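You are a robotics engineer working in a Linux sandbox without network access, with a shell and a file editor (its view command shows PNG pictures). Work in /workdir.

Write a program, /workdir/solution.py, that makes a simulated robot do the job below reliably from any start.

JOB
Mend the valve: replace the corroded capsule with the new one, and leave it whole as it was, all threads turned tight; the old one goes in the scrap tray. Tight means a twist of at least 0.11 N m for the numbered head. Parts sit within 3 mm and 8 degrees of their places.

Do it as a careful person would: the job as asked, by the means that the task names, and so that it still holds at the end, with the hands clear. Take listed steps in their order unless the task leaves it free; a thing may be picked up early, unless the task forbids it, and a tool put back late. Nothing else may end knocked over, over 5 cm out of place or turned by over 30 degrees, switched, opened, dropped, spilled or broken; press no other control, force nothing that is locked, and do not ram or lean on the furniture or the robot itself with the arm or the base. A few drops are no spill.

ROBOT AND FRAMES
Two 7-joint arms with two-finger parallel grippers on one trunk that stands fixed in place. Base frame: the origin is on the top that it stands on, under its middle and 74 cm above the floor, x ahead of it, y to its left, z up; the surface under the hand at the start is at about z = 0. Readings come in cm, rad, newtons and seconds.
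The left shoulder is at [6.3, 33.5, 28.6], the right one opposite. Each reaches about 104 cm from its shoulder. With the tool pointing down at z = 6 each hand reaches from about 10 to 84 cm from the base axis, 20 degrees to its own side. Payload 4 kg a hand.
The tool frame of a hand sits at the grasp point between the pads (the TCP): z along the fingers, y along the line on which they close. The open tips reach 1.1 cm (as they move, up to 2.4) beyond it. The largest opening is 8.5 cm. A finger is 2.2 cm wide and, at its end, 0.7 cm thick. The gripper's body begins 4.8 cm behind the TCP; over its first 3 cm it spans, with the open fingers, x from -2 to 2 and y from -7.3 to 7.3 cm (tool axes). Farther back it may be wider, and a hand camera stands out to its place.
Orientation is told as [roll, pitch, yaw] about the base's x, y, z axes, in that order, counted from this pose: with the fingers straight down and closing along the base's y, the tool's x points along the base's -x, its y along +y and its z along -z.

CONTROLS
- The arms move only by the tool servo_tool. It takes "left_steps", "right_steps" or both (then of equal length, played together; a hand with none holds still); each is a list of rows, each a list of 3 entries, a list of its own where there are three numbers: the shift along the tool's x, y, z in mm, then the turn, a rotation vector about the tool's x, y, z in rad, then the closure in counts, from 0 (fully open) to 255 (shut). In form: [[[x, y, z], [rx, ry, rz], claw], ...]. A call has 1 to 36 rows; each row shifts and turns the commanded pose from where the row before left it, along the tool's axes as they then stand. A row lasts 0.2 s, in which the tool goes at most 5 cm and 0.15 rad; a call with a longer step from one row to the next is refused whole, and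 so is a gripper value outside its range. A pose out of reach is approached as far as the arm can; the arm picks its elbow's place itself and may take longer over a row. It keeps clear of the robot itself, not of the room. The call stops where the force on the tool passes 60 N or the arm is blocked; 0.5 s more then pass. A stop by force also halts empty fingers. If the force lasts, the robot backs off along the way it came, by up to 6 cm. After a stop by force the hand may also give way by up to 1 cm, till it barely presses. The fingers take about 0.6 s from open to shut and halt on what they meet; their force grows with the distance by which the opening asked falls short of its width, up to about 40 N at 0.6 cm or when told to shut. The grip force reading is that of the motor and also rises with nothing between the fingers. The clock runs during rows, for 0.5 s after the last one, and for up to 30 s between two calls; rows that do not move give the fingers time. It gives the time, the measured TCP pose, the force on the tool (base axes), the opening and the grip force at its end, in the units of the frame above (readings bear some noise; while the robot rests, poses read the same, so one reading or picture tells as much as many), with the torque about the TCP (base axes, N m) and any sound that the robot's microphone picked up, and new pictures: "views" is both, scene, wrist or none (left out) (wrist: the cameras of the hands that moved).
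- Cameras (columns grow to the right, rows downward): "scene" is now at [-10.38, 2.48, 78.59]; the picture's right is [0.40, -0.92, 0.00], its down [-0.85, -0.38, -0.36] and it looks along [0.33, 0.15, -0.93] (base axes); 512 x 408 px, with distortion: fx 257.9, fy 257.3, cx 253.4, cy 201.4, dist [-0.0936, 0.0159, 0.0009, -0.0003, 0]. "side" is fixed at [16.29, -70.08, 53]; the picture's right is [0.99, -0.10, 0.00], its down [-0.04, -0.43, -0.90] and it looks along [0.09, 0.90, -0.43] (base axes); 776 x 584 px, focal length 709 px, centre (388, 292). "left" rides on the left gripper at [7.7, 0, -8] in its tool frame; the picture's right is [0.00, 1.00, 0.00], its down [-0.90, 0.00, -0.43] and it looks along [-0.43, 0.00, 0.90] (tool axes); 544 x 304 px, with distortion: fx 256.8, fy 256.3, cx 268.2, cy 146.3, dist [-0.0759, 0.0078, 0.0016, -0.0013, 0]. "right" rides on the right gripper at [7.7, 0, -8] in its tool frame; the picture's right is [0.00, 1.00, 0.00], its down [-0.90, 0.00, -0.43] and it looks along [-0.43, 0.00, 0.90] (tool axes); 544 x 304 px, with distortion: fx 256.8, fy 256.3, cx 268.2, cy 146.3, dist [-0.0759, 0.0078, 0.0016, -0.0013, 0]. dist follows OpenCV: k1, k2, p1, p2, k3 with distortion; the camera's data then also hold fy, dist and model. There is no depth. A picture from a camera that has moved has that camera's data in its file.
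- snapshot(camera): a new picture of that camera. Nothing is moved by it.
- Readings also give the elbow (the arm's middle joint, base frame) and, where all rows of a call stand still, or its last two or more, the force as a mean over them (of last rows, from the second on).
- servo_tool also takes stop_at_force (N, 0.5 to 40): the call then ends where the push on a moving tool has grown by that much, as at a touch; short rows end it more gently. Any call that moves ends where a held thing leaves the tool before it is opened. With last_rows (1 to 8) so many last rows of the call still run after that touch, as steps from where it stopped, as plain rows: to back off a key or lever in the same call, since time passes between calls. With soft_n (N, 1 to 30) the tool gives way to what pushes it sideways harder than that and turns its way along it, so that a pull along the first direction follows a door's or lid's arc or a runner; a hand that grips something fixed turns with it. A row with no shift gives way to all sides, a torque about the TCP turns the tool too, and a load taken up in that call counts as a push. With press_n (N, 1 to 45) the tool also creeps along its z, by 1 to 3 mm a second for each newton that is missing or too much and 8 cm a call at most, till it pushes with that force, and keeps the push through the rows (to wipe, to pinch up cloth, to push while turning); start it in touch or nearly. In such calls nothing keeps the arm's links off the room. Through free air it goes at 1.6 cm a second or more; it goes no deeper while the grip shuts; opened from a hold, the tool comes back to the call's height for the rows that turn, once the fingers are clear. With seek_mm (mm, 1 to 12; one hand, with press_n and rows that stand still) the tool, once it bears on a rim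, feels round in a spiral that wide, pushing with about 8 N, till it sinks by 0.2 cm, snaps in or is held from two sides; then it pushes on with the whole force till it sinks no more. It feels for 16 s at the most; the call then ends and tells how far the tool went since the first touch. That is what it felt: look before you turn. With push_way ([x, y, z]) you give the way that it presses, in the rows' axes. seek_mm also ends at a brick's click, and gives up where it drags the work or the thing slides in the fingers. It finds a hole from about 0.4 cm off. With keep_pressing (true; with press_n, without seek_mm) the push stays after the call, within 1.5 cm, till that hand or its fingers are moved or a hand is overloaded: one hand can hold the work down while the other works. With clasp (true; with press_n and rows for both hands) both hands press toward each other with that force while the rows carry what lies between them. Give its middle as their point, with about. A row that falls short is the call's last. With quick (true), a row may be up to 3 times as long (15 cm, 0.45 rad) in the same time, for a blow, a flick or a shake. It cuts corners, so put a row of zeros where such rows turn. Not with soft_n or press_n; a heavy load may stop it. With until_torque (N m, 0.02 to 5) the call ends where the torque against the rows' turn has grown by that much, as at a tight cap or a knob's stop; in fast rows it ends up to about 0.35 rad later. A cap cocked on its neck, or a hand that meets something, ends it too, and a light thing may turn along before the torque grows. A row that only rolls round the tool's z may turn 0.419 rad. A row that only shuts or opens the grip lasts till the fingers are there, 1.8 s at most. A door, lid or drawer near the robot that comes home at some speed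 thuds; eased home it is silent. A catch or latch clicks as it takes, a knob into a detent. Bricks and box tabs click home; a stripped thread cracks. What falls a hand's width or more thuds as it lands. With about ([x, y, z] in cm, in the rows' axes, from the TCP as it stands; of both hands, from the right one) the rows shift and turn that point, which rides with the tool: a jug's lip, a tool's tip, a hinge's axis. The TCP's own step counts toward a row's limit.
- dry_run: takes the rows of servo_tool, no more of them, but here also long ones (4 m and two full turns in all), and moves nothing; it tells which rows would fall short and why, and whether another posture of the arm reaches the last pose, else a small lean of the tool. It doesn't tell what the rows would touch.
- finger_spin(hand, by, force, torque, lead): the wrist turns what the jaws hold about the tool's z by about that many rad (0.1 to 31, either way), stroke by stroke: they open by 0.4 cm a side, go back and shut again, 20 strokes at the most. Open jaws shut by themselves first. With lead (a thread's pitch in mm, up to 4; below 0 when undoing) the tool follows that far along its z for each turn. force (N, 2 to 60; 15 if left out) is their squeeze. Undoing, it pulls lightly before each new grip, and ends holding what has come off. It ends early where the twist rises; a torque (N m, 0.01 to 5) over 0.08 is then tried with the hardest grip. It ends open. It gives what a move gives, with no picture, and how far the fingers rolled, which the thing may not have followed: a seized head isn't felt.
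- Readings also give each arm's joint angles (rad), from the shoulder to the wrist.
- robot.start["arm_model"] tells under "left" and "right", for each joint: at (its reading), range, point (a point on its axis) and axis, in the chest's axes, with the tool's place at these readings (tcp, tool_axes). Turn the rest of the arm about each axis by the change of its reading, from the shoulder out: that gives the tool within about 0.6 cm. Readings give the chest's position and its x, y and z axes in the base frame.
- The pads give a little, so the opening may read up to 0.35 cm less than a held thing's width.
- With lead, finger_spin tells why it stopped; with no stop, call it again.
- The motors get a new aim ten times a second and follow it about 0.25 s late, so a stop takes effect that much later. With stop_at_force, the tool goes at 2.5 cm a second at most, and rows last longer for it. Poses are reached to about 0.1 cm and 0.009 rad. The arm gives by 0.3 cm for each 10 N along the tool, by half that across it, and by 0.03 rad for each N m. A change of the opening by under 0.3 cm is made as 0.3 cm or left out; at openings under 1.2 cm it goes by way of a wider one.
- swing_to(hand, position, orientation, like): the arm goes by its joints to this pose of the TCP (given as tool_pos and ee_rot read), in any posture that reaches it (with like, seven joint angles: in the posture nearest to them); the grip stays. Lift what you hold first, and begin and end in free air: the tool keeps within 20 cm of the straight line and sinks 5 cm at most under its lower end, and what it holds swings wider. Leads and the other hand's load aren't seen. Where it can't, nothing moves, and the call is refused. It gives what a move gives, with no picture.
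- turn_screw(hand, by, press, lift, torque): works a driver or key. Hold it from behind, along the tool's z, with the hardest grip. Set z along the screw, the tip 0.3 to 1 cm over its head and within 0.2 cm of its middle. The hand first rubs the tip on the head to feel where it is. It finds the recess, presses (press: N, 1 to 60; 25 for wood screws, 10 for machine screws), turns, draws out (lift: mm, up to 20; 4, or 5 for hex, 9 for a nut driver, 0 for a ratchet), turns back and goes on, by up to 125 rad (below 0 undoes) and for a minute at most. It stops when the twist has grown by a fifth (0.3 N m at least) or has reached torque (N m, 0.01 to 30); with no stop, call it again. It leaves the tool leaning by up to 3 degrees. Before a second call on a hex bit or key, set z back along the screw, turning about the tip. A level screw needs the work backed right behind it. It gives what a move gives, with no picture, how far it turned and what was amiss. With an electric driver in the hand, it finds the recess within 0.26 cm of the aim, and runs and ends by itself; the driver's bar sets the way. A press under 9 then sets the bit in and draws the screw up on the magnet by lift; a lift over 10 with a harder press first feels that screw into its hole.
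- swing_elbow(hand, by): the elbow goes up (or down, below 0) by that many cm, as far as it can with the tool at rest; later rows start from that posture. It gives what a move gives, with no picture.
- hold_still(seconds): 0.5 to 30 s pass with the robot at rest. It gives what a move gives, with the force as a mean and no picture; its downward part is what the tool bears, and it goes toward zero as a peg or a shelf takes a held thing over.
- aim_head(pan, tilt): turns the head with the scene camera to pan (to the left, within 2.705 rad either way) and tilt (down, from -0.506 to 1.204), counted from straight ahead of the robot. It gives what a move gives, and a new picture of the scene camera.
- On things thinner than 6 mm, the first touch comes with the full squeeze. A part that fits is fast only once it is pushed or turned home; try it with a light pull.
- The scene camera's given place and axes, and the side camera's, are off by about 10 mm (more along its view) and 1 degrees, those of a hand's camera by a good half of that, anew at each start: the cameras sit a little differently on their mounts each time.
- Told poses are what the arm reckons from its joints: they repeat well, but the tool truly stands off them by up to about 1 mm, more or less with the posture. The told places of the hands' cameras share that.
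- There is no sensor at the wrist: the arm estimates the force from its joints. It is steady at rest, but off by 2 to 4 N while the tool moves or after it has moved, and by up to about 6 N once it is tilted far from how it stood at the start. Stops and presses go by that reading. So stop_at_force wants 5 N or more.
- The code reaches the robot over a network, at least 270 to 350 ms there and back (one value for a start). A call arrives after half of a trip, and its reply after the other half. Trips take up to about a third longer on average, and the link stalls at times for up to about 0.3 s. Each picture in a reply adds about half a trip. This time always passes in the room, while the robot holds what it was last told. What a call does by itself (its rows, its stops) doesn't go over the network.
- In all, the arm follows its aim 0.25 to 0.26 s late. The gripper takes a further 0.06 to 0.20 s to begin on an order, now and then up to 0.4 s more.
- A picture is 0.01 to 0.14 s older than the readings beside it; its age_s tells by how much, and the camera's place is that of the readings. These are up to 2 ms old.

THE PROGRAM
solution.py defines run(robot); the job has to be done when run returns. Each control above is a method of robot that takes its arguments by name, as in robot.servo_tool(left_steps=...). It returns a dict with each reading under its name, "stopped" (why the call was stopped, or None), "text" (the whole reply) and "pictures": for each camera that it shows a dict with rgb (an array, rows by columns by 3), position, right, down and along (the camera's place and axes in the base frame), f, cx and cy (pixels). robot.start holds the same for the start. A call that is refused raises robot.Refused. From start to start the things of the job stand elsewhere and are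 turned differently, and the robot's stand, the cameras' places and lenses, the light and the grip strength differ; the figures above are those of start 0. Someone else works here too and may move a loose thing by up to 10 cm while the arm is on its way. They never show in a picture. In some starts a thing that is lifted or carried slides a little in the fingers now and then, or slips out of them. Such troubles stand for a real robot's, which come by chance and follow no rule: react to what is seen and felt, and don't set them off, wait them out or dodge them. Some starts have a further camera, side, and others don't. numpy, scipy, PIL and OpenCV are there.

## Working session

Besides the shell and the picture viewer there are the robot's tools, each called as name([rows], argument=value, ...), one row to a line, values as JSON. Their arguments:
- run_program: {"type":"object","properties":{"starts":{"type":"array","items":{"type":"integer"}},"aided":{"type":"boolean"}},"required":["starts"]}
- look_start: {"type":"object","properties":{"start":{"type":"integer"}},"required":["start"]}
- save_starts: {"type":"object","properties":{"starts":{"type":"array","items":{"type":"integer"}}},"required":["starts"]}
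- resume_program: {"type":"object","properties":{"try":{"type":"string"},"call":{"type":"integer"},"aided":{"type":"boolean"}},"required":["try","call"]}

Start 0 reads:
clock: 0.0
left_tool_pos: [47.93, 40.48, 32.83]
left_ee_rot: [0.002, -0.002, -0.002]
left_contact_force: [0.2, -0.3, -0.4]
left_moment: [0.01, 0.03, 0.01]
left_gripper_width: 8.51
left_gripper_force: 0.1
left_joint angles: [0.565, 0.405, 1.115, 1.487, -0.363, 1.473, -2.588]
left_elbow: [20.89, 24.59, 66.99]
right_tool_pos: [45.33, -7.84, 33.1]
right_ee_rot: [0.0, 0.0, 0.0]
right_contact_force: [-0.1, 0.2, -0.2]
right_moment: [-0.01, -0.01, 0.0]
right_gripper_width: 8.51
right_gripper_force: 0.0
right_joint angles: [0.335, 0.403, -0.363, 1.302, 0.141, 1.461, 2.454]
right_elbow: [21.6, -28.19, 67.41]
chest position: [0.0, -0.0, 28.59]
chest axes: [[1.0, -0.0002, 0.0], [0.0002, 1.0, 0.0], [0.0, 0.0, 1.0]]
head pan, tilt: [0.415, 1.201]
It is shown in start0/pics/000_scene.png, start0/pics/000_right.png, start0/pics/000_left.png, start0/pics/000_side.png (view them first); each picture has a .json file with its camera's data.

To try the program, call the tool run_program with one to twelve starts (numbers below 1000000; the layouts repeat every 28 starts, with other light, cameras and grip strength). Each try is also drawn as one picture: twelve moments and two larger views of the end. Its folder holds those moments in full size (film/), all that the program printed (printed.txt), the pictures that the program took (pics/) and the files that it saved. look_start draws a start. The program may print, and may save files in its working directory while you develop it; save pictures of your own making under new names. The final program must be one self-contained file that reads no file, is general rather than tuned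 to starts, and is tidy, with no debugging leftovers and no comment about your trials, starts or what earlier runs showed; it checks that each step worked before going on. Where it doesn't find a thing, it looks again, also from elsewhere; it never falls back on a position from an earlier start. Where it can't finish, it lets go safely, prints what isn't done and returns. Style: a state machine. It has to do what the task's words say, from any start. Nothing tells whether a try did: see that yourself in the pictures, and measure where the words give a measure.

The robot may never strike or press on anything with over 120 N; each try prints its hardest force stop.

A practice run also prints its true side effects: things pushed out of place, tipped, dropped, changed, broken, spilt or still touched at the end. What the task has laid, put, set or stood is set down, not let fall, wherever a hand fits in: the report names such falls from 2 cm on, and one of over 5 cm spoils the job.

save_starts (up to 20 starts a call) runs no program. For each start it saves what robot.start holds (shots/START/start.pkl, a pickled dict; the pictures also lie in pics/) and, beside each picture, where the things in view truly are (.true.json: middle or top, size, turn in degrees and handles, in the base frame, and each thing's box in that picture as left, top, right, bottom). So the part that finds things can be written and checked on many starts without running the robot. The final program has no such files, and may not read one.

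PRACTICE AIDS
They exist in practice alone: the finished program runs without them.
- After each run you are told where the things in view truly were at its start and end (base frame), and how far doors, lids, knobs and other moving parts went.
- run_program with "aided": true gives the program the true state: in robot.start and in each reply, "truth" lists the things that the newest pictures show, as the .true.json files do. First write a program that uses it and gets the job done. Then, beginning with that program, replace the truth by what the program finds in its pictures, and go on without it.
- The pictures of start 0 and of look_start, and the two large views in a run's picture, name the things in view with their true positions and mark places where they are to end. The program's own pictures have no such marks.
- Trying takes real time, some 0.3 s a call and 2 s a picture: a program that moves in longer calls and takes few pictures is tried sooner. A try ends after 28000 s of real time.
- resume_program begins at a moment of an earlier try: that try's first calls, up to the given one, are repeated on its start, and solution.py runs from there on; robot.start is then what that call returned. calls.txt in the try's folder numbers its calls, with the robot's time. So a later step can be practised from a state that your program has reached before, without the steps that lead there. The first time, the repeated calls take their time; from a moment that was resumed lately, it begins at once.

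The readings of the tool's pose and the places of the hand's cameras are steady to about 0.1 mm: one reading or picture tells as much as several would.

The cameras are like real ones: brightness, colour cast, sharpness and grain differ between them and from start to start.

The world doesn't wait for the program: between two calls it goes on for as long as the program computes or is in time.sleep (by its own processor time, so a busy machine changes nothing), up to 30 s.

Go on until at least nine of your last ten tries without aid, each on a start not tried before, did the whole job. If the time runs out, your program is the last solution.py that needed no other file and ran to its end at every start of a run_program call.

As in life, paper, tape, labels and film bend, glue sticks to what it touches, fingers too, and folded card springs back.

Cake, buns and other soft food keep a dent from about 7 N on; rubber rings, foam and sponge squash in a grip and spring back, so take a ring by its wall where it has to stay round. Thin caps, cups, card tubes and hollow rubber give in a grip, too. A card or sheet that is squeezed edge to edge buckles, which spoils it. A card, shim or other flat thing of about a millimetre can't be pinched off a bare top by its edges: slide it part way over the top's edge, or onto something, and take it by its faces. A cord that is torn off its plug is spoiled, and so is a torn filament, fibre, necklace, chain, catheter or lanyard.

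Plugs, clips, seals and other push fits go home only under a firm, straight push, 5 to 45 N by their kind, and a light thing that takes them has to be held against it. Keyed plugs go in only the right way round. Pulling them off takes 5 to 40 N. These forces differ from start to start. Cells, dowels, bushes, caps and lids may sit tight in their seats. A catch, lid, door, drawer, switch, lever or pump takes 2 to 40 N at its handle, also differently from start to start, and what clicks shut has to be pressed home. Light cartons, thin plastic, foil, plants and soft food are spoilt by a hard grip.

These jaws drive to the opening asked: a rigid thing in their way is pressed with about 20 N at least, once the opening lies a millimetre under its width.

```bash
cd /workdir; ls -laR . | head -50; for f in start0/pics/*.json; do echo $f; cat $f; echo; done; nproc; free -g; python3 -V
```

```text
.:
total 16
drwxr-xr-x  4 agent agent 4096 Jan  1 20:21 .
drwxr-xr-x 22 root  root  4096 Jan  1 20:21 ..
drwxr-xr-x  2 agent agent 4096 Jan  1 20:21 pics
drwxr-xr-x  3 agent agent 4096 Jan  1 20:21 start0

./pics:
total 8
drwxr-xr-x 2 agent agent 4096 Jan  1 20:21 .
drwxr-xr-x 4 agent agent 4096 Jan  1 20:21 ..

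./start0:
total 12
drwxr-xr-x 3 agent agent 4096 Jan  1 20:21 .
drwxr-xr-x 4 agent agent 4096 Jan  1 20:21 ..
drwxr-xr-x 2 agent agent 4096 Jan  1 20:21 pics

./start0/pics:
total 1472
drwxr-xr-x 2 agent agent   4096 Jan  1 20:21 .
drwxr-xr-x 3 agent agent   4096 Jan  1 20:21 ..
-rw-r--r-- 1 agent agent    272 Jan  1  1970 000_left.json
-rw-r--r-- 1 agent agent 246430 Jan  1  1970 000_left.png
-rw-r--r-- 1 agent agent    273 Jan  1  1970 000_right.json
-rw-r--r-- 1 agent agent 241018 Jan  1  1970 000_right.png
-rw-r--r-- 1 agent agent    271 Jan  1  1970 000_scene.json
-rw-r--r-- 1 agent agent 350315 Jan  1  1970 000_scene.png
-rw-r--r-- 1 agent agent    193 Jan  1  1970 000_side.json
-rw-r--r-- 1 agent agent 635586 Jan  1  1970 000_side.png
start0/pics/000_left.json
{"position": [40.23, 40.48, 40.81], "right": [0.0019, 1.0, 0.0004], "down": [0.9025, -0.0019, 0.4308], "along": [0.4308, -0.0004, -0.9025], "f": 256.8, "cx": 268.2, "cy": 146.3, "fy": 256.3, "dist": [-0.0759, 0.0078, 0.0016, -0.0013, 0], "model": "radial", "age_s": 0.033}
start0/pics/000_right.json
{"position": [37.68, -7.87, 41.12], "right": [0.0011, 1.0, -0.0008], "down": [0.9029, -0.0007, 0.4299], "along": [0.4299, -0.0012, -0.9029], "f": 256.8, "cx": 268.2, "cy": 146.3, "fy": 256.3, "dist": [-0.0759, 0.0078, 0.0016, -0.0013, 0], "model": "radial", "age_s": 0.029}
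start0/pics/000_scene.json
{"position": [-10.38, 2.48, 78.59], "right": [0.4029, -0.9152, 0.0], "down": [-0.853, -0.3755, -0.3624], "along": [0.3316, 0.146, -0.932], "f": 257.9, "cx": 253.4, "cy": 201.4, "fy": 257.3, "dist": [-0.0936, 0.0159, 0.0009, -0.0003, 0], "model": "radial", "age_s": 0.045}
start0/pics/000_side.json
{"position": [16.29, -70.08, 53.0], "right": [0.9946, -0.1038, 0.0], "down": [-0.045, -0.4316, -0.9009], "along": [0.0935, 0.8961, -0.434], "f": 709.4, "cx": 388.0, "cy": 292.0, "age_s": 0.018}
2
               total        used        free      shared  buff/cache   available
Mem:               3           0           3           0           0           3
Swap:              0           0           0
Python 3.13.15
```

View /workdir/start0/pics/000_scene.png

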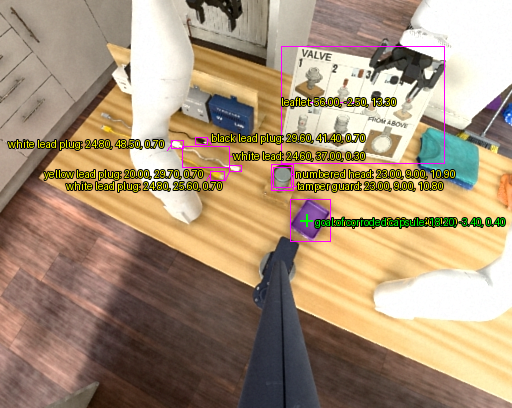

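View /workdir/start0/pics/000_right.png

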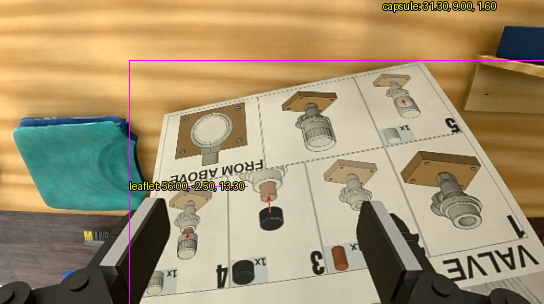

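View /workdir/start0/pics/000_left.png

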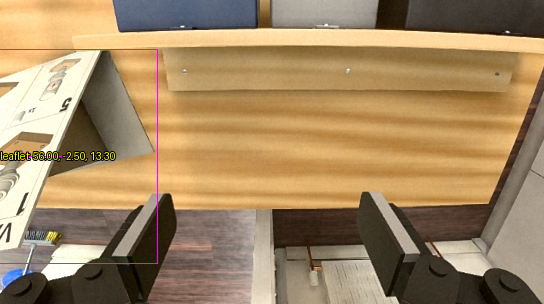

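View /workdir/start0/pics/000_side.png

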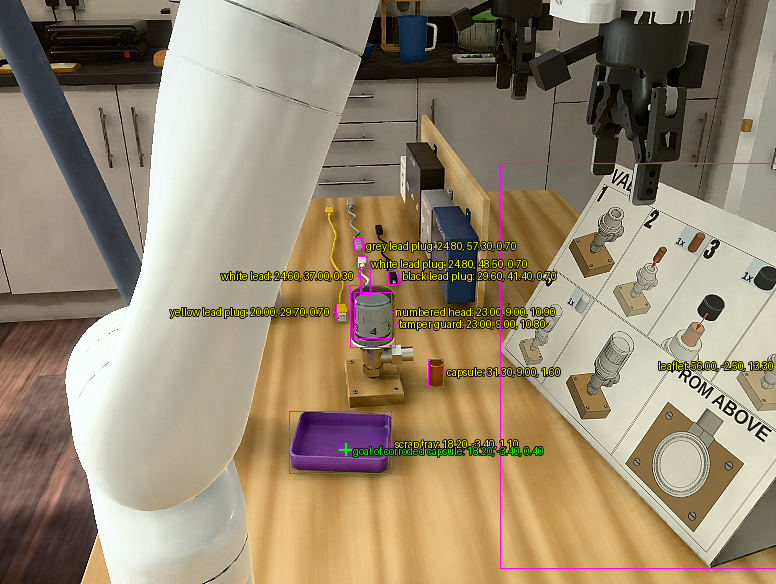

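save_starts(starts=[0,1,2,3,4,5,6,7,8,9,10,11,12,13,14,15,16,17,18,19])

```text
shots/0: start.pkl, pics/000_scene.true.json, pics/000_right.true.json, pics/000_left.true.json, pics/000_side.true.json
shots/1: start.pkl, pics/000_scene.true.json, pics/000_right.true.json, pics/000_left.true.json, pics/000_side.true.json
shots/2: start.pkl, pics/000_scene.true.json, pics/000_right.true.json, pics/000_left.true.json, pics/000_side.true.json
shots/3: start.pkl, pics/000_scene.true.json, pics/000_right.true.json, pics/000_left.true.json, pics/000_side.true.json
shots/4: start.pkl, pics/000_scene.true.json, pics/000_right.true.json, pics/000_left.true.json, pics/000_side.true.json
shots/5: start.pkl, pics/000_scene.true.json, pics/000_right.true.json, pics/000_left.true.json, pics/000_side.true.json
shots/6: start.pkl, pics/000_scene.true.json, pics/000_right.true.json, pics/000_left.true.json, pics/000_side.true.json
shots/7: start.pkl, pics/000_scene.true.json, pics/000_right.true.json, pics/000_left.true.json, pics/000_side.true.json
shots/8: start.pkl, pics/000_scene.true.json, pics/000_right.true.json, pics/000_left.true.json, pics/000_side.true.json
shots/9: start.pkl, pics/000_scene.true.json, pics/000_right.true.json, pics/000_left.true.json, pics/000_side.true.json
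shots/10: start.pkl, pics/000_scene.true.json, pics/000_right.true.json, pics/000_left.true.json, pics/000_side.true.json
shots/11: start.pkl, pics/000_scene.true.json, pics/000_right.true.json, pics/000_left.true.json, pics/000_side.true.json
shots/12: start.pkl, pics/000_scene.true.json, pics/000_right.true.json, pics/000_left.true.json, pics/000_side.true.json
shots/13: start.pkl, pics/000_scene.true.json, pics/000_right.true.json, pics/000_left.true.json, pics/000_side.true.json
shots/14: start.pkl, pics/000_scene.true.json, pics/000_right.true.json, pics/000_left.true.json, pics/000_side.true.json
shots/15: start.pkl, pics/000_scene.true.json, pics/000_right.true.json, pics/000_left.true.json, pics/000_side.true.json
shots/16: start.pkl, pics/000_scene.true.json, pics/000_right.true.json, pics/000_left.true.json, pics/000_side.true.json
shots/17: start.pkl, pics/000_scene.true.json, pics/000_right.true.json, pics/000_left.true.json, pics/000_side.true.json
shots/18: start.pkl, pics/000_scene.true.json, pics/000_right.true.json, pics/000_left.true.json, pics/000_side.true.json
shots/19: start.pkl, pics/000_scene.true.json, pics/000_right.true.json, pics/000_left.true.json, pics/000_side.true.json
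```

save_starts(starts=[20,21,22,23,24,25,26,27])

```text
shots/20: start.pkl, pics/000_scene.true.json, pics/000_right.true.json, pics/000_left.true.json, pics/000_side.true.json
shots/21: start.pkl, pics/000_scene.true.json, pics/000_right.true.json, pics/000_left.true.json, pics/000_side.true.json
shots/22: start.pkl, pics/000_scene.true.json, pics/000_right.true.json, pics/000_left.true.json, pics/000_side.true.json
shots/23: start.pkl, pics/000_scene.true.json, pics/000_right.true.json, pics/000_left.true.json, pics/000_side.true.json
shots/24: start.pkl, pics/000_scene.true.json, pics/000_right.true.json, pics/000_left.true.json, pics/000_side.true.json
shots/25: start.pkl, pics/000_scene.true.json, pics/000_right.true.json, pics/000_left.true.json, pics/000_side.true.json
shots/26: start.pkl, pics/000_scene.true.json, pics/000_right.true.json, pics/000_left.true.json, pics/000_side.true.json
shots/27: start.pkl, pics/000_scene.true.json, pics/000_right.true.json, pics/000_left.true.json, pics/000_side.true.json
```

```bash
cd /workdir; ls shots/0 shots/0/pics; cat shots/0/pics/000_side.true.json; echo; cat shots/0/pics/000_scene.true.json; python3 -c "
import pickle
d=pickle.load(open('shots/0/start.pkl','rb'))
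for k,v in d.items():
    if k=='pictures':
        for c,p in v.items(): print(c,{a:(b if a!='rgb' else b.shape) for a,b in p.items()})
    else: print(k,':',v)
"
```

```text
shots/0:
pics
start.pkl

shots/0/pics:
000_left.json
000_left.png
000_left.true.json
000_right.json
000_right.png
000_right.true.json
000_scene.json
000_scene.png
000_scene.true.json
000_side.json
000_side.png
000_side.true.json
{"time_s": 0.0, "things": [{"name": "capsule", "centre": [31.3, 9.0, 1.6], "size": [2.0, 2.0, 3.2], "yaw": -56.0, "tilt": 0, "foot_top_z": [0.0, 3.2], "box": [428, 359, 443, 387]}, {"name": "numbered head", "centre": [23.0, 9.0, 10.9], "size": [4.7, 4.7, 4.2], "yaw": -90.0, "tilt": 0, "foot_top_z": [8.8, 13.0], "box": [354, 292, 391, 338]}, {"name": "tamper guard", "centre": [23.0, 9.0, 10.8], "size": [5.6, 5.6, 6.0], "yaw": -90.0, "tilt": 0, "foot_top_z": [7.8, 13.8], "box": [350, 285, 395, 347]}, {"name": "scrap", "top": [18.2, -3.4, 0.4], "size": [7.9, 10.4], "yaw": -100.0}, {"name": "leaflet", "centre": [56.0, -2.5, 13.3], "size": [42.0, 19.3, 26.5], "yaw": -77.0, "tilt": 0, "foot_top_z": [0.0, 26.5], "box": [500, 163, 776, 568]}, {"name": "black lead plug", "centre": [29.6, 41.4, 0.7], "size": [1.4, 1.3, 4.8], "yaw": 180.0, "tilt": 90, "foot_top_z": [0.0, 1.3], "box": [388, 271, 398, 284]}, {"name": "white lead", "centre": [24.6, 37.0, 0.3], "corners": [[24.8, 27.6, 0.7], [24.8, 46.4, 0.7], [24.8, 46.4, 0.7], [24.8, 27.6, 0.7]], "top_z": 0.7, "box": [360, 267, 370, 294]}, {"name": "white lead plug", "centre": [24.8, 48.5, 0.7], "size": [1.6, 1.3, 4.7], "yaw": 0.0, "tilt": 90, "foot_top_z": [0.0, 1.3], "box": [357, 256, 367, 269]}, {"name": "white lead plug", "centre": [24.8, 25.6, 0.7], "size": [1.4, 1.3, 4.4], "yaw": -180.0, "tilt": 90, "foot_top_z": [0.0, 1.3]}, {"name":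 "scrap tray", "centre": [18.2, -3.4, 1.1], "size": [8.5, 11.0, 2.2], "yaw": -100.0, "tilt": 0, "foot_top_z": [0.0, 2.2], "box": [289, 411, 391, 473]}, {"name": "grey lead plug", "centre": [24.8, 57.3, 0.7], "size": [1.4, 1.3, 4.9], "yaw": 180.0, "tilt": 90, "foot_top_z": [0.0, 1.3], "box": [354, 238, 362, 251]}, {"name": "yellow lead plug", "centre": [20.0, 29.7, 0.7], "size": [1.6, 1.3, 5.1], "yaw": 180.0, "tilt": 90, "foot_top_z": [0.0, 1.3], "box": [336, 303, 347, 321]}]}
{"time_s": 0.0, "things": [{"name": "capsule", "centre": [31.3, 9.0, 1.6], "size": [2.0, 2.0, 3.2], "yaw": -56.0, "tilt": 0, "foot_top_z": [0.0, 3.2]}, {"name": "numbered head", "centre": [23.0, 9.0, 10.9], "size": [4.7, 4.7, 4.2], "yaw": -90.0, "tilt": 0, "foot_top_z": [8.8, 13.0], "box": [273, 167, 291, 187]}, {"name": "tamper guard", "centre": [23.0, 9.0, 10.8], "size": [5.6, 5.6, 6.0], "yaw": -90.0, "tilt": 0, "foot_top_z": [7.8, 13.8], "box": [271, 164, 293, 190]}, {"name": "scrap", "top": [18.2, -3.4, 0.4], "size": [7.9, 10.4], "yaw": -100.0}, {"name": "leaflet", "centre": [56.0, -2.5, 13.3], "size": [42.0, 19.3, 26.5], "yaw": -77.0, "tilt": 0, "foot_top_z": [0.0, 26.5], "box": [281, 46, 444, 163]}, {"name": "black lead plug", "centre": [29.6, 41.4, 0.7], "size": [1.4, 1.3, 4.8], "yaw": 180.0, "tilt": 90, "foot_top_z": [0.0, 1.3], "box": [195, 137, 207, 144]}, {"name": "white lead", "centre": [24.6, 37.0, 0.3], "corners": [[24.8, 27.6, 0.7], [24.8, 46.4, 0.7], [24.8, 46.4, 0.7], [24.8, 27.6, 0.7]], "top_z": 0.7, "box": [182, 146, 229, 167]}, {"name": "white lead plug", "centre": [24.8, 48.5, 0.7], "size": [1.6, 1.3, 4.7], "yaw": 0.0, "tilt": 90, "foot_top_z": [0.0, 1.3], "box": [171, 140, 183, 148]}, {"name": "white lead plug", "centre": [24.8, 25.6, 0.7], "size": [1.4, 1.3, 4.4], "yaw": -180.0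, "tilt": 90, "foot_top_z": [0.0, 1.3], "box": [229, 165, 241, 171]}, {"name": "scrap tray", "centre": [18.2, -3.4, 1.1], "size": [8.5, 11.0, 2.2], "yaw": -100.0, "tilt": 0, "foot_top_z": [0.0, 2.2], "box": [290, 199, 330, 241]}, {"name": "grey lead plug", "centre": [24.8, 57.3, 0.7], "size": [1.4, 1.3, 4.9], "yaw": 180.0, "tilt": 90, "foot_top_z": [0.0, 1.3]}, {"name": "yellow lead plug", "centre": [20.0, 29.7, 0.7], "size": [1.6, 1.3, 5.1], "yaw": 180.0, "tilt": 90, "foot_top_z": [0.0, 1.3], "box": [210, 171, 224, 180]}]}stopped : None
text : clock: 0.0
left_tool_pos: [47.93, 40.48, 32.83]
left_ee_rot: [0.002, -0.002, -0.002]
left_contact_force: [0.2, -0.3, -0.4]
left_moment: [0.01, 0.03, 0.01]
left_gripper_width: 8.51
left_gripper_force: 0.1
left_joint angles: [0.565, 0.405, 1.115, 1.487, -0.363, 1.473, -2.588]
left_elbow: [20.89, 24.59, 66.99]
right_tool_pos: [45.33, -7.84, 33.1]
right_ee_rot: [0.0, 0.0, 0.0]
right_contact_force: [-0.1, 0.2, -0.2]
right_moment: [-0.01, -0.01, 0.0]
right_gripper_width: 8.51
right_gripper_force: 0.0
right_joint angles: [0.335, 0.403, -0.363, 1.302, 0.141, 1.461, 2.454]
right_elbow: [21.6, -28.19, 67.41]
chest position: [0.0, -0.0, 28.59]
chest axes: [[1.0, -0.0002, 0.0], [0.0002, 1.0, 0.0], [0.0, 0.0, 1.0]]
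head pan, tilt: [0.415, 1.201]
clock : 0.0
left_tool_pos : [47.93, 40.48, 32.83]
left_ee_rot : [0.002, -0.002, -0.002]
left_contact_force : [0.2, -0.3, -0.4]
left_moment : [0.01, 0.03, 0.01]
left_gripper_width : 8.51
left_gripper_force : 0.1
left_joint angles : [0.565, 0.405, 1.115, 1.487, -0.363, 1.473, -2.588]
left_elbow : [20.89, 24.59, 66.99]
right_tool_pos : [45.33, -7.84, 33.1]
right_ee_rot : [0.0, 0.0, 0.0]
right_contact_force : [-0.1, 0.2, -0.2]
right_moment : [-0.01, -0.01, 0.0]
right_gripper_width : 8.51
right_gripper_force : 0.0
right_joint angles : [0.335, 0.403, -0.363, 1.302, 0.141, 1.461, 2.454]
right_elbow : [21.6, -28.19, 67.41]
chest position : [0.0, -0.0, 28.59]
chest axes : [[1.0, -0.0002, 0.0], [0.0002, 1.0, 0.0], [0.0, 0.0, 1.0]]
head pan, tilt : [0.415, 1.201]
scene {'position': array([-10.38,   2.48,  78.59]), 'right': array([ 0.4029, -0.9152,  0.    ]), 'down': array([-0.853 , -0.3755, -0.3624]), 'along': array([ 0.3316,  0.146 , -0.932 ]), 'f': 257.9, 'cx': 253.4, 'cy': 201.4, 'fy': 257.3, 'dist': array([-0.0936,  0.0159,  0.0009, -0.0003,  0.    ]), 'model': 'radial', 'age_s': 0.045, 'rgb': (408, 512, 3)}
right {'position': array([37.68, -7.87, 41.12]), 'right': array([ 1.1e-03,  1.0e+00, -8.0e-04]), 'down': array([ 9.029e-01, -7.000e-04,  4.299e-01]), 'along': array([ 0.4299, -0.0012, -0.9029]), 'f': 256.8, 'cx': 268.2, 'cy': 146.3, 'fy': 256.3, 'dist': array([-0.0759,  0.0078,  0.0016, -0.0013,  0.    ]), 'model': 'radial', 'age_s': 0.029, 'rgb': (304, 544, 3)}
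left {'position': array([40.23, 40.48, 40.81]), 'right': array([1.9e-03, 1.0e+00, 4.0e-04]), 'down': array([ 0.9025, -0.0019,  0.4308]), 'along': array([ 4.308e-01, -4.000e-04, -9.025e-01]), 'f': 256.8, 'cx': 268.2, 'cy': 146.3, 'fy': 256.3, 'dist': array([-0.0759,  0.0078,  0.0016, -0.0013,  0.    ]), 'model': 'radial', 'age_s': 0.033, 'rgb': (304, 544, 3)}
side {'position': array([ 16.29, -70.08,  53.  ]), 'right': array([ 0.9946, -0.1038,  0.    ]), 'down': array([-0.045 , -0.4316, -0.9009]), 'along': array([ 0.0935,  0.8961, -0.434 ]), 'f': 709.4, 'cx': 388.0, 'cy': 292.0, 'age_s': 0.018, 'rgb': (584, 776, 3)}
arm_model : {'left': {'at': [0.56549, 0.40509, 1.11561, 1.48685, -0.3632, 1.47341, -2.5885], 'range': [[-3.05433, 3.05433], [-2.19911, 2.19911], [-3.05433, 3.05433], [0.03491, 2.53073], [-3.05433, 3.05433], [-2.04204, 2.04204], [-3.05433, 3.05433]], 'point': [[6.0, 33.0, -12.83], [6.29, 33.45, 0.0], [13.63, 29.55, 19.34], [20.93, 24.59, 38.45], [38.88, 34.95, 36.23], [47.87, 40.47, 35.21], [47.9, 40.48, 18.47]], 'axis': [[0.0, 0.0, -1.0], [0.5358, 0.8443, 0.0], [0.3328, -0.2112, 0.919], [-0.4614, 0.8135, 0.354], [0.8474, 0.5223, -0.0957], [-0.5246, 0.8513, 0.0003], [0.0012, 0.0011, -1.0]], 'slides': [False, False, False, False, False, False, False], 'tcp': [47.92, 40.49, 4.26], 'tool_axes': [[-1.0, 0.0008, -0.0012], [0.0008, 1.0, 0.0011], [0.0012, 0.0011, -1.0]]}, 'right': {'at': [0.33528, 0.40282, -0.36338, 1.30219, 0.14085, 1.46136, 2.45428], 'range': [[-3.05433, 3.05433], [-2.19911, 2.19911], [-3.05433, 3.05433], [0.03491, 2.53073], [-3.05433, 3.05433], [-2.04204, 2.04204], [-3.05433, 3.05433]], 'point': [[6.0, -33.0, -12.83], [6.18, -33.51, 0.0], [14.18, -31.4, 19.36], [21.57, -28.19, 38.8], [37.19, -14.55, 36.61], [45.32, -7.86, 35.46], [45.32, -7.84, 18.71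]], 'axis': [[0.0, 0.0, 1.0], [-0.329, 0.9443, 0.0], [-0.3702, -0.129, -0.9199], [-0.6163, 0.7751, 0.1393], [-0.7684, -0.6306, 0.1091], [-0.6344, 0.773, -0.0002], [-0.0003, 0.0001, 1.0]], 'slides': [False, False, False, False, False, False, False], 'tcp': [45.32, -7.84, 4.51], 'tool_axes': [[-1.0, 0.0, -0.0003], [0.0, 1.0, -0.0001], [0.0003, -0.0001, -1.0]]}}
```

```bash
cd /workdir; python3 -c "
import pickle,json,glob
for s in range(28):
    d=pickle.load(open(f'shots/{s}/start.pkl','rb'))
    th={}
    for f in glob.glob(f'shots/{s}/pics/*.true.json'):
        for t in json.load(open(f))['things']:
            th.setdefault(t['name'],t)
    print(s,list(d['pictures']),d['head pan, tilt'],d['left_tool_pos'],d['right_tool_pos'],d['chest position'])
    for n,t in th.items():
        if 'lead' in n: continue
        print('    ',n,t.get('centre',t.get('top')),t.get('size'),t.get('yaw'),t.get('tilt'))
"
```

```text
0 ['scene', 'right', 'left', 'side'] [0.415, 1.201] [47.93, 40.48, 32.83] [45.33, -7.84, 33.1] [0.0, -0.0, 28.59]
     capsule [31.3, 9.0, 1.6] [2.0, 2.0, 3.2] -56.0 0
     numbered head [23.0, 9.0, 10.9] [4.7, 4.7, 4.2] -90.0 0
     tamper guard [23.0, 9.0, 10.8] [5.6, 5.6, 6.0] -90.0 0
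     scrap [18.2, -3.4, 0.4] [7.9, 10.4] -100.0 None
     leaflet [56.0, -2.5, 13.3] [42.0, 19.3, 26.5] -77.0 0
     scrap tray [18.2, -3.4, 1.1] [8.5, 11.0, 2.2] -100.0 0
1 ['scene', 'right', 'left', 'side'] [-0.255, 1.124] [45.74, 4.92, 38.19] [51.46, -45.09, 32.73] [-0.0, 0.02, 28.57]
     capsule [36.3, -7.0, 1.6] [2.0, 2.0, 3.2] -63.0 0
     numbered head [23.0, -6.0, 10.9] [4.7, 4.7, 4.2] -90.0 0
     tamper guard [23.0, -6.0, 10.8] [5.6, 5.6, 6.0] -90.0 0
     scrap [26.3, -20.0, 0.4] [7.9, 10.4] -62.0 None
     folded teal t-shirt [60.8, -55.0, 3.1] [18.9, 22.9, 2.1] 1.0 0
     folded blue t-shirt [60.5, -55.9, 1.0] [18.9, 22.9, 2.1] -1.0 0
     leaflet [54.0, -12.3, 13.3] [42.0, 19.3, 26.5] -80.0 0
2 ['scene', 'right', 'left', 'side'] [-0.618, 1.201] [45.95, -0.3, 36.9] [39.36, -48.8, 41.28] [-0.0, -0.0, 28.58]
     capsule [32.1, -21.7, 1.6] [2.0, 2.0, 3.2] -125.0 0
     numbered head [23.0, -11.0, 10.9] [4.7, 4.7, 4.2] -90.0 0
     tamper guard [23.0, -11.0, 10.8] [5.6, 5.6, 6.0] -90.0 0
     scrap [11.1, -13.2, 0.4] [7.9, 10.4] 45.0 None
     leaflet [61.4, -5.7, 13.3] [42.0, 19.3, 26.5] -90.0 0
3 ['scene', 'right', 'left', 'side'] [-0.031, 1.012] [48.05, 44.62, 31.94] [37.43, -3.29, 33.62] [-0.0, -0.01, 28.58]
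     capsule [15.5, 10.9, 1.6] [2.0, 2.0, 3.2] 171.0 0
     numbered head [23.0, 9.0, 10.9] [4.7, 4.7, 4.2] -90.0 0
     tamper guard [23.0, 9.0, 10.8] [5.6, 5.6, 6.0] -90.0 0
     scrap [24.8, -5.5, 0.4] [7.9, 10.4] -78.0 None
     leaflet [53.4, 1.2, 13.3] [42.0, 19.3, 26.5] -89.0 0
     scrap tray [24.8, -5.5, 1.1] [8.5, 11.0, 2.2] -78.0 0
4 ['scene', 'right', 'left', 'side'] [0.182, 1.201] [39.27, 37.57, 38.52] [37.43, 3.98, 35.25] [0.01, 0.0, 28.59]
     capsule [3.4, 15.9, 1.6] [2.0, 2.0, 3.2] 107.0 0
     numbered head [23.0, 9.0, 10.9] [4.7, 4.7, 4.2] -90.0 0
     tamper guard [23.0, 9.0, 10.8] [5.6, 5.6, 6.0] -90.0 0
     scrap [18.1, -1.6, 0.4] [7.9, 10.4] -115.0 None
     leaflet [51.5, 1.4, 13.3] [42.0, 19.3, 26.5] -91.0 0
     scrap tray [18.1, -1.6, 1.1] [8.5, 11.0, 2.2] -115.0 0
5 ['scene', 'right', 'left', 'side'] [-0.3, 1.201] [31.2, 21.08, 40.7] [37.16, -5.79, 34.71] [0.01, 0.0, 28.57]
     capsule [8.3, 12.2, 1.6] [2.0, 2.0, 3.2] 175.0 0
     numbered head [23.0, 4.0, 10.9] [4.7, 4.7, 4.2] -90.0 0
     tamper guard [23.0, 4.0, 10.8] [5.6, 5.6, 6.0] -90.0 0
     scrap [21.0, -6.9, 0.4] [7.9, 10.4] 99.0 None
     leaflet [58.2, -1.4, 13.3] [42.0, 19.3, 26.5] -83.0 0
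     scrap tray [21.0, -6.9, 1.1] [8.5, 11.0, 2.2] 99.0 0
6 ['scene', 'right', 'left', 'side'] [-0.026, 1.103] [42.22, 18.19, 32.76] [48.84, -23.85, 32.4] [-0.01, 0.0, 28.59]
     capsule [14.1, 5.9, 1.6] [2.0, 2.0, 3.2] -123.0 0
     numbered head [23.0, -1.0, 10.9] [4.7, 4.7, 4.2] -90.0 0
     tamper guard [23.0, -1.0, 10.8] [5.6, 5.6, 6.0] -90.0 0
     scrap [34.5, -7.9, 0.4] [7.9, 10.4] -99.0 None
     leaflet [55.4, -10.7, 13.3] [42.0, 19.3, 26.5] -92.0 0
     scrap tray [34.5, -7.9, 1.1] [8.5, 11.0, 2.2] -99.0 0
     folded teal t-shirt [60.8, -50.0, 3.1] [18.9, 22.9, 2.1] 1.0 0
     folded blue t-shirt [60.5, -50.9, 1.0] [18.9, 22.9, 2.1] -1.0 0
7 ['scene', 'right', 'left', 'side'] [-0.234, 1.201] [45.07, 43.65, 34.57] [45.33, -7.98, 38.3] [0.01, -0.01, 28.58]
     capsule [6.8, 7.7, 1.6] [2.0, 2.0, 3.2] 59.0 0
     numbered head [23.0, 9.0, 10.9] [4.7, 4.7, 4.2] -90.0 0
     tamper guard [23.0, 9.0, 10.8] [5.6, 5.6, 6.0] -90.0 0
     scrap [30.5, -2.0, 0.4] [7.9, 10.4] -124.0 None
     leaflet [52.9, -2.2, 13.3] [42.0, 19.3, 26.5] -84.0 0
     scrap tray [30.5, -2.0, 1.1] [8.5, 11.0, 2.2] -124.0 0
8 ['scene', 'right', 'left', 'side'] [-0.367, 1.201] [34.5, 15.03, 42.0] [46.03, -29.03, 33.74] [0.0, -0.0, 28.57]
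     capsule [22.1, 8.7, 1.6] [2.0, 2.0, 3.2] 53.0 0
     numbered head [23.0, -1.0, 10.9] [4.7, 4.7, 4.2] -90.0 0
     tamper guard [23.0, -1.0, 10.8] [5.6, 5.6, 6.0] -90.0 0
     scrap [16.7, -14.0, 0.4] [7.9, 10.4] -81.0 None
     leaflet [57.0, -8.4, 13.3] [42.0, 19.3, 26.5] -84.0 0
     folded teal t-shirt [60.8, -50.0, 3.1] [18.9, 22.9, 2.1] 1.0 0
     folded blue t-shirt [60.5, -50.9, 1.0] [18.9, 22.9, 2.1] -1.0 0
9 ['scene', 'right', 'left', 'side'] [0.017, 1.21] [34.4, 30.53, 36.76] [37.65, -1.31, 29.24] [-0.01, -0.0, 28.57]
     capsule [32.9, 18.0, 1.6] [2.0, 2.0, 3.2] -135.0 0
     numbered head [18.4, 5.7, 10.9] [4.7, 4.7, 4.2] 135.0 0
     tamper guard [18.4, 5.7, 10.8] [5.6, 5.6, 6.0] 135.0 0
     scrap [14.2, -5.5, 0.4] [7.9, 10.4] 73.0 None
     scrap tray [14.2, -5.5, 1.1] [8.5, 11.0, 2.2] 73.0 0
10 ['scene', 'right', 'left', 'side'] [0.016, 1.108] [42.39, 17.82, 32.51] [32.85, -18.41, 42.15] [0.0, 0.0, 28.57]
     capsule [29.0, 6.9, 1.6] [2.0, 2.0, 3.2] 43.0 0
     numbered head [23.0, -1.0, 10.9] [4.7, 4.7, 4.2] -90.0 0
     tamper guard [23.0, -1.0, 10.8] [5.6, 5.6, 6.0] -90.0 0
     scrap [21.1, -16.6, 0.4] [7.9, 10.4] -82.0 None
     leaflet [50.1, -11.0, 13.3] [42.0, 19.3, 26.5] -107.0 0
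     scrap tray [21.1, -16.6, 1.1] [8.5, 11.0, 2.2] -82.0 0
11 ['scene', 'right', 'left', 'side'] [0.202, 1.201] [43.52, 15.03, 31.98] [35.58, -12.17, 36.71] [0.01, 0.0, 28.59]
     capsule [14.2, -7.4, 1.6] [2.0, 2.0, 3.2] -80.0 0
     numbered head [23.0, 4.0, 10.9] [4.7, 4.7, 4.2] -90.0 0
     tamper guard [23.0, 4.0, 10.8] [5.6, 5.6, 6.0] -90.0 0
     scrap [26.8, -9.3, 0.4] [7.9, 10.4] -70.0 None
     leaflet [53.0, -3.9, 13.3] [42.0, 19.3, 26.5] -98.0 0
     scrap tray [26.8, -9.3, 1.1] [8.5, 11.0, 2.2] -70.0 0
12 ['scene', 'right', 'left', 'side'] [-0.353, 1.201] [36.43, 28.06, 40.32] [45.99, -2.84, 37.04] [-0.01, -0.01, 28.58]
     capsule [16.3, 17.4, 1.6] [2.0, 2.0, 3.2] 17.0 0
     numbered head [23.0, 9.0, 10.9] [4.7, 4.7, 4.2] -90.0 0
     tamper guard [23.0, 9.0, 10.8] [5.6, 5.6, 6.0] -90.0 0
     scrap [27.3, -6.5, 0.4] [7.9, 10.4] -104.0 None
     leaflet [56.5, 1.4, 13.3] [42.0, 19.3, 26.5] -80.0 0
     scrap tray [27.3, -6.5, 1.1] [8.5, 11.0, 2.2] -104.0 0
13 ['scene', 'right', 'left', 'side'] [0.031, 1.073] [36.15, 10.46, 40.42] [39.56, -23.48, 37.29] [-0.02, 0.0, 28.58]
     capsule [18.0, 6.0, 1.6] [2.0, 2.0, 3.2] 136.0 0
     numbered head [23.0, -1.0, 10.9] [4.7, 4.7, 4.2] -90.0 0
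     tamper guard [23.0, -1.0, 10.8] [5.6, 5.6, 6.0] -90.0 0
     scrap [33.2, -11.8, 0.4] [7.9, 10.4] -123.0 None
     scrap tray [33.2, -11.8, 1.1] [8.5, 11.0, 2.2] -123.0 0
     leaflet [58.3, -1.2, 13.3] [42.0, 19.3, 26.5] -98.0 0
14 ['scene', 'right', 'left', 'side'] [0.061, 1.201] [42.74, 17.02, 34.68] [39.35, -23.79, 37.84] [-0.01, 0.01, 28.57]
     capsule [24.8, 9.9, 1.6] [2.0, 2.0, 3.2] -32.0 0
     numbered head [23.0, -1.0, 10.9] [4.7, 4.7, 4.2] -90.0 0
     tamper guard [23.0, -1.0, 10.8] [5.6, 5.6, 6.0] -90.0 0
     scrap [27.0, -14.1, 0.4] [7.9, 10.4] -73.0 None
     leaflet [57.7, -13.1, 13.3] [42.0, 19.3, 26.5] -79.0 0
     scrap tray [27.0, -14.1, 1.1] [8.5, 11.0, 2.2] -73.0 0
15 ['scene', 'right', 'left', 'side'] [0.302, 1.19] [42.81, 33.44, 37.37] [36.55, -8.97, 36.73] [-0.0, 0.02, 28.56]
     capsule [15.1, 1.3, 1.6] [2.0, 2.0, 3.2] 0.0 0
     numbered head [23.0, 9.0, 10.9] [4.7, 4.7, 4.2] -90.0 0
     tamper guard [23.0, 9.0, 10.8] [5.6, 5.6, 6.0] -90.0 0
     scrap [28.2, -2.2, 0.4] [7.9, 10.4] -84.0 None
     leaflet [54.8, -1.7, 13.3] [42.0, 19.3, 26.5] -99.0 0
     scrap tray [28.2, -2.2, 1.1] [8.5, 11.0, 2.2] -84.0 0
16 ['scene', 'right', 'left', 'side'] [0.276, 1.004] [44.9, 30.73, 32.16] [45.56, -5.89, 38.57] [0.0, -0.01, 28.56]
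     capsule [42.4, 6.3, 1.6] [2.0, 2.0, 3.2] -12.0 0
     numbered head [23.0, 9.0, 10.9] [4.7, 4.7, 4.2] -90.0 0
     tamper guard [23.0, 9.0, 10.8] [5.6, 5.6, 6.0] -90.0 0
     scrap [22.7, -7.2, 0.4] [7.9, 10.4] -96.0 None
     leaflet [61.2, 17.7, 13.3] [42.0, 19.3, 26.5] -90.0 0
     scrap tray [22.7, -7.2, 1.1] [8.5, 11.0, 2.2] -96.0 0
17 ['scene', 'right', 'left', 'side'] [-0.504, 1.044] [35.33, 13.03, 39.01] [42.5, -17.64, 35.04] [-0.01, -0.0, 28.6]
     capsule [29.4, 5.1, 1.6] [2.0, 2.0, 3.2] -5.0 0
     numbered head [23.0, -1.0, 10.9] [4.7, 4.7, 4.2] -90.0 0
     tamper guard [23.0, -1.0, 10.8] [5.6, 5.6, 6.0] -90.0 0
     scrap [20.1, -13.0, 0.4] [7.9, 10.4] -76.0 None
     leaflet [53.0, -7.2, 13.3] [42.0, 19.3, 26.5] -76.0 0
     scrap tray [20.1, -13.0, 1.1] [8.5, 11.0, 2.2] -76.0 0
18 ['scene', 'right', 'left', 'side'] [-0.356, 1.201] [35.95, 28.61, 36.21] [45.98, 0.15, 37.41] [-0.01, 0.01, 28.58]
     capsule [8.2, 9.6, 1.6] [2.0, 2.0, 3.2] -132.0 0
     numbered head [23.0, 9.0, 10.9] [4.7, 4.7, 4.2] -90.0 0
     tamper guard [23.0, 9.0, 10.8] [5.6, 5.6, 6.0] -90.0 0
     scrap [29.1, -3.5, 0.4] [7.9, 10.4] -105.0 None
     leaflet [62.5, 3.9, 13.3] [42.0, 19.3, 26.5] -90.0 0
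     scrap tray [29.1, -3.5, 1.1] [8.5, 11.0, 2.2] -105.0 0
19 ['scene', 'right', 'left', 'side'] [-0.127, 1.201] [54.09, 5.32, 32.46] [48.1, -41.14, 31.99] [-0.01, -0.0, 28.58]
     capsule [18.7, 3.0, 1.6] [2.0, 2.0, 3.2] 128.0 0
     numbered head [23.0, -6.0, 10.9] [4.7, 4.7, 4.2] -90.0 0
     tamper guard [23.0, -6.0, 10.8] [5.6, 5.6, 6.0] -90.0 0
     scrap [13.5, -14.2, 0.4] [7.9, 10.4] -145.0 None
     leaflet [51.2, -15.2, 13.3] [42.0, 19.3, 26.5] -90.0 0
     folded teal t-shirt [60.8, -55.0, 3.1] [18.9, 22.9, 2.1] 1.0 0
     folded blue t-shirt [60.5, -55.9, 1.0] [18.9, 22.9, 2.1] -1.0 0
20 ['scene', 'right', 'left', 'side'] [0.447, 1.201] [42.85, 33.43, 35.3] [36.35, -9.55, 37.88] [0.02, 0.03, 28.6]
     capsule [21.6, 11.6, 1.6] [2.0, 2.0, 3.2] -174.0 0
     numbered head [23.0, 4.0, 10.9] [4.7, 4.7, 4.2] -90.0 0
     tamper guard [23.0, 4.0, 10.8] [5.6, 5.6, 6.0] -90.0 0
     scrap [18.4, -5.0, 0.4] [7.9, 10.4] 62.0 None
     leaflet [52.4, -4.8, 13.3] [42.0, 19.3, 26.5] -89.0 0
     scrap tray [18.4, -5.0, 1.1] [8.5, 11.0, 2.2] 62.0 0
21 ['scene', 'right', 'left', 'side'] [-0.476, 1.19] [45.93, 3.01, 39.04] [34.89, -29.83, 38.77] [0.01, -0.01, 28.59]
     capsule [31.9, 5.4, 1.6] [2.0, 2.0, 3.2] -48.0 0
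     numbered head [23.0, -11.0, 10.9] [4.7, 4.7, 4.2] -90.0 0
     tamper guard [23.0, -11.0, 10.8] [5.6, 5.6, 6.0] -90.0 0
     scrap [37.9, -14.6, 0.4] [7.9, 10.4] 148.0 None
     leaflet [59.1, -9.8, 13.3] [42.0, 19.3, 26.5] -99.0 0
     scrap tray [37.9, -14.6, 1.1] [8.5, 11.0, 2.2] 148.0 0
22 ['scene', 'right', 'left', 'side'] [-0.325, 1.108] [32.23, 19.38, 41.33] [35.63, -12.01, 38.0] [-0.0, 0.0, 28.57]
     capsule [36.4, 1.4, 1.6] [2.0, 2.0, 3.2] -149.0 0
     numbered head [23.0, 4.0, 10.9] [4.7, 4.7, 4.2] -90.0 0
     tamper guard [23.0, 4.0, 10.8] [5.6, 5.6, 6.0] -90.0 0
     scrap [24.2, -10.8, 0.4] [7.9, 10.4] -65.0 None
     leaflet [53.5, -4.7, 13.3] [42.0, 19.3, 26.5] -101.0 0
     scrap tray [24.2, -10.8, 1.1] [8.5, 11.0, 2.2] -65.0 0
23 ['scene', 'right', 'left', 'side'] [-0.098, 1.171] [53.83, 7.21, 34.73] [35.64, -29.03, 34.25] [-0.0, 0.01, 28.57]
     capsule [5.1, -7.3, 1.6] [2.0, 2.0, 3.2] 136.0 0
     numbered head [23.0, -1.0, 10.9] [4.7, 4.7, 4.2] -90.0 0
     tamper guard [23.0, -1.0, 10.8] [5.6, 5.6, 6.0] -90.0 0
     scrap [21.5, -16.0, 0.4] [7.9, 10.4] -120.0 None
     leaflet [59.2, -9.1, 13.3] [42.0, 19.3, 26.5] -93.0 0
     scrap tray [21.5, -16.0, 1.1] [8.5, 11.0, 2.2] -120.0 0
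24 ['scene', 'right', 'left', 'side'] [0.168, 1.148] [35.17, 13.29, 41.58] [35.95, -10.99, 35.6] [0.01, -0.0, 28.59]
     capsule [41.4, 3.1, 1.6] [2.0, 2.0, 3.2] -104.0 0
     numbered head [23.0, 4.0, 10.9] [4.7, 4.7, 4.2] -90.0 0
     tamper guard [23.0, 4.0, 10.8] [5.6, 5.6, 6.0] -90.0 0
     scrap [20.6, -10.7, 0.4] [7.9, 10.4] -72.0 None
     leaflet [54.4, -5.3, 13.3] [42.0, 19.3, 26.5] -92.0 0
     scrap tray [20.6, -10.7, 1.1] [8.5, 11.0, 2.2] -72.0 0
25 ['scene', 'right', 'left', 'side'] [-0.777, 1.114] [54.27, -1.66, 31.82] [42.45, -46.17, 37.75] [0.0, 0.01, 28.58]
     capsule [13.7, -9.4, 1.6] [2.0, 2.0, 3.2] 103.0 0
     numbered head [23.0, -11.0, 10.9] [4.7, 4.7, 4.2] -90.0 0
     tamper guard [23.0, -11.0, 10.8] [5.6, 5.6, 6.0] -90.0 0
     scrap [29.8, -24.3, 0.4] [7.9, 10.4] -114.0 None
     leaflet [56.7, -15.3, 13.3] [42.0, 19.3, 26.5] -101.0 0
     folded teal t-shirt [60.8, -60.0, 3.1] [18.9, 22.9, 2.1] 1.0 0
     folded blue t-shirt [60.5, -60.9, 1.0] [18.9, 22.9, 2.1] -1.0 0
     scrap tray [29.8, -24.3, 1.1] [8.5, 11.0, 2.2] -114.0 0
26 ['scene', 'right', 'left', 'side'] [0.04, 1.065] [45.33, 39.02, 35.85] [37.01, -6.52, 42.3] [-0.01, 0.01, 28.6]
     capsule [34.9, 12.0, 1.6] [2.0, 2.0, 3.2] 171.0 0
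     numbered head [23.0, 9.0, 10.9] [4.7, 4.7, 4.2] -90.0 0
     tamper guard [23.0, 9.0, 10.8] [5.6, 5.6, 6.0] -90.0 0
     scrap [24.4, -2.2, 0.4] [7.9, 10.4] 94.0 None
     leaflet [56.9, 10.8, 13.3] [42.0, 19.3, 26.5] -106.0 0
     scrap tray [24.4, -2.2, 1.1] [8.5, 11.0, 2.2] 94.0 0
27 ['scene', 'right', 'left', 'side'] [-0.295, 1.108] [45.96, -1.71, 37.71] [34.3, -50.31, 40.53] [0.01, 0.0, 28.57]
     capsule [8.4, -19.1, 1.6] [2.0, 2.0, 3.2] -177.0 0
     numbered head [23.0, -11.0, 10.9] [4.7, 4.7, 4.2] -90.0 0
     tamper guard [23.0, -11.0, 10.8] [5.6, 5.6, 6.0] -90.0 0
     scrap [21.4, -24.9, 0.4] [7.9, 10.4] -59.0 None
     leaflet [62.2, -17.0, 13.3] [42.0, 19.3, 26.5] -90.0 0
```

```bash
cd /workdir; mkdir -p v; python3 -c "
from PIL import Image
for k in range(0,28,12):
    W=Image.new('RGB',(512*4,408*3))
    for i in range(12):
        if k+i<28:
            W.paste(Image.open(f'shots/{k+i}/pics/000_scene.png'),(512*(i%4),408*(i//4)))
    W.save(f'v/scene{k}.png')
im=Image.open('shots/0/pics/000_side.png')
im.crop((280,260,480,480)).resize((1000,1100),Image.LANCZOS).save('v/a.png')
im.crop((490,150,776,584)).resize((858,1302),Image.LANCZOS).save('v/b.png')
"
```

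```text
(no output)
```

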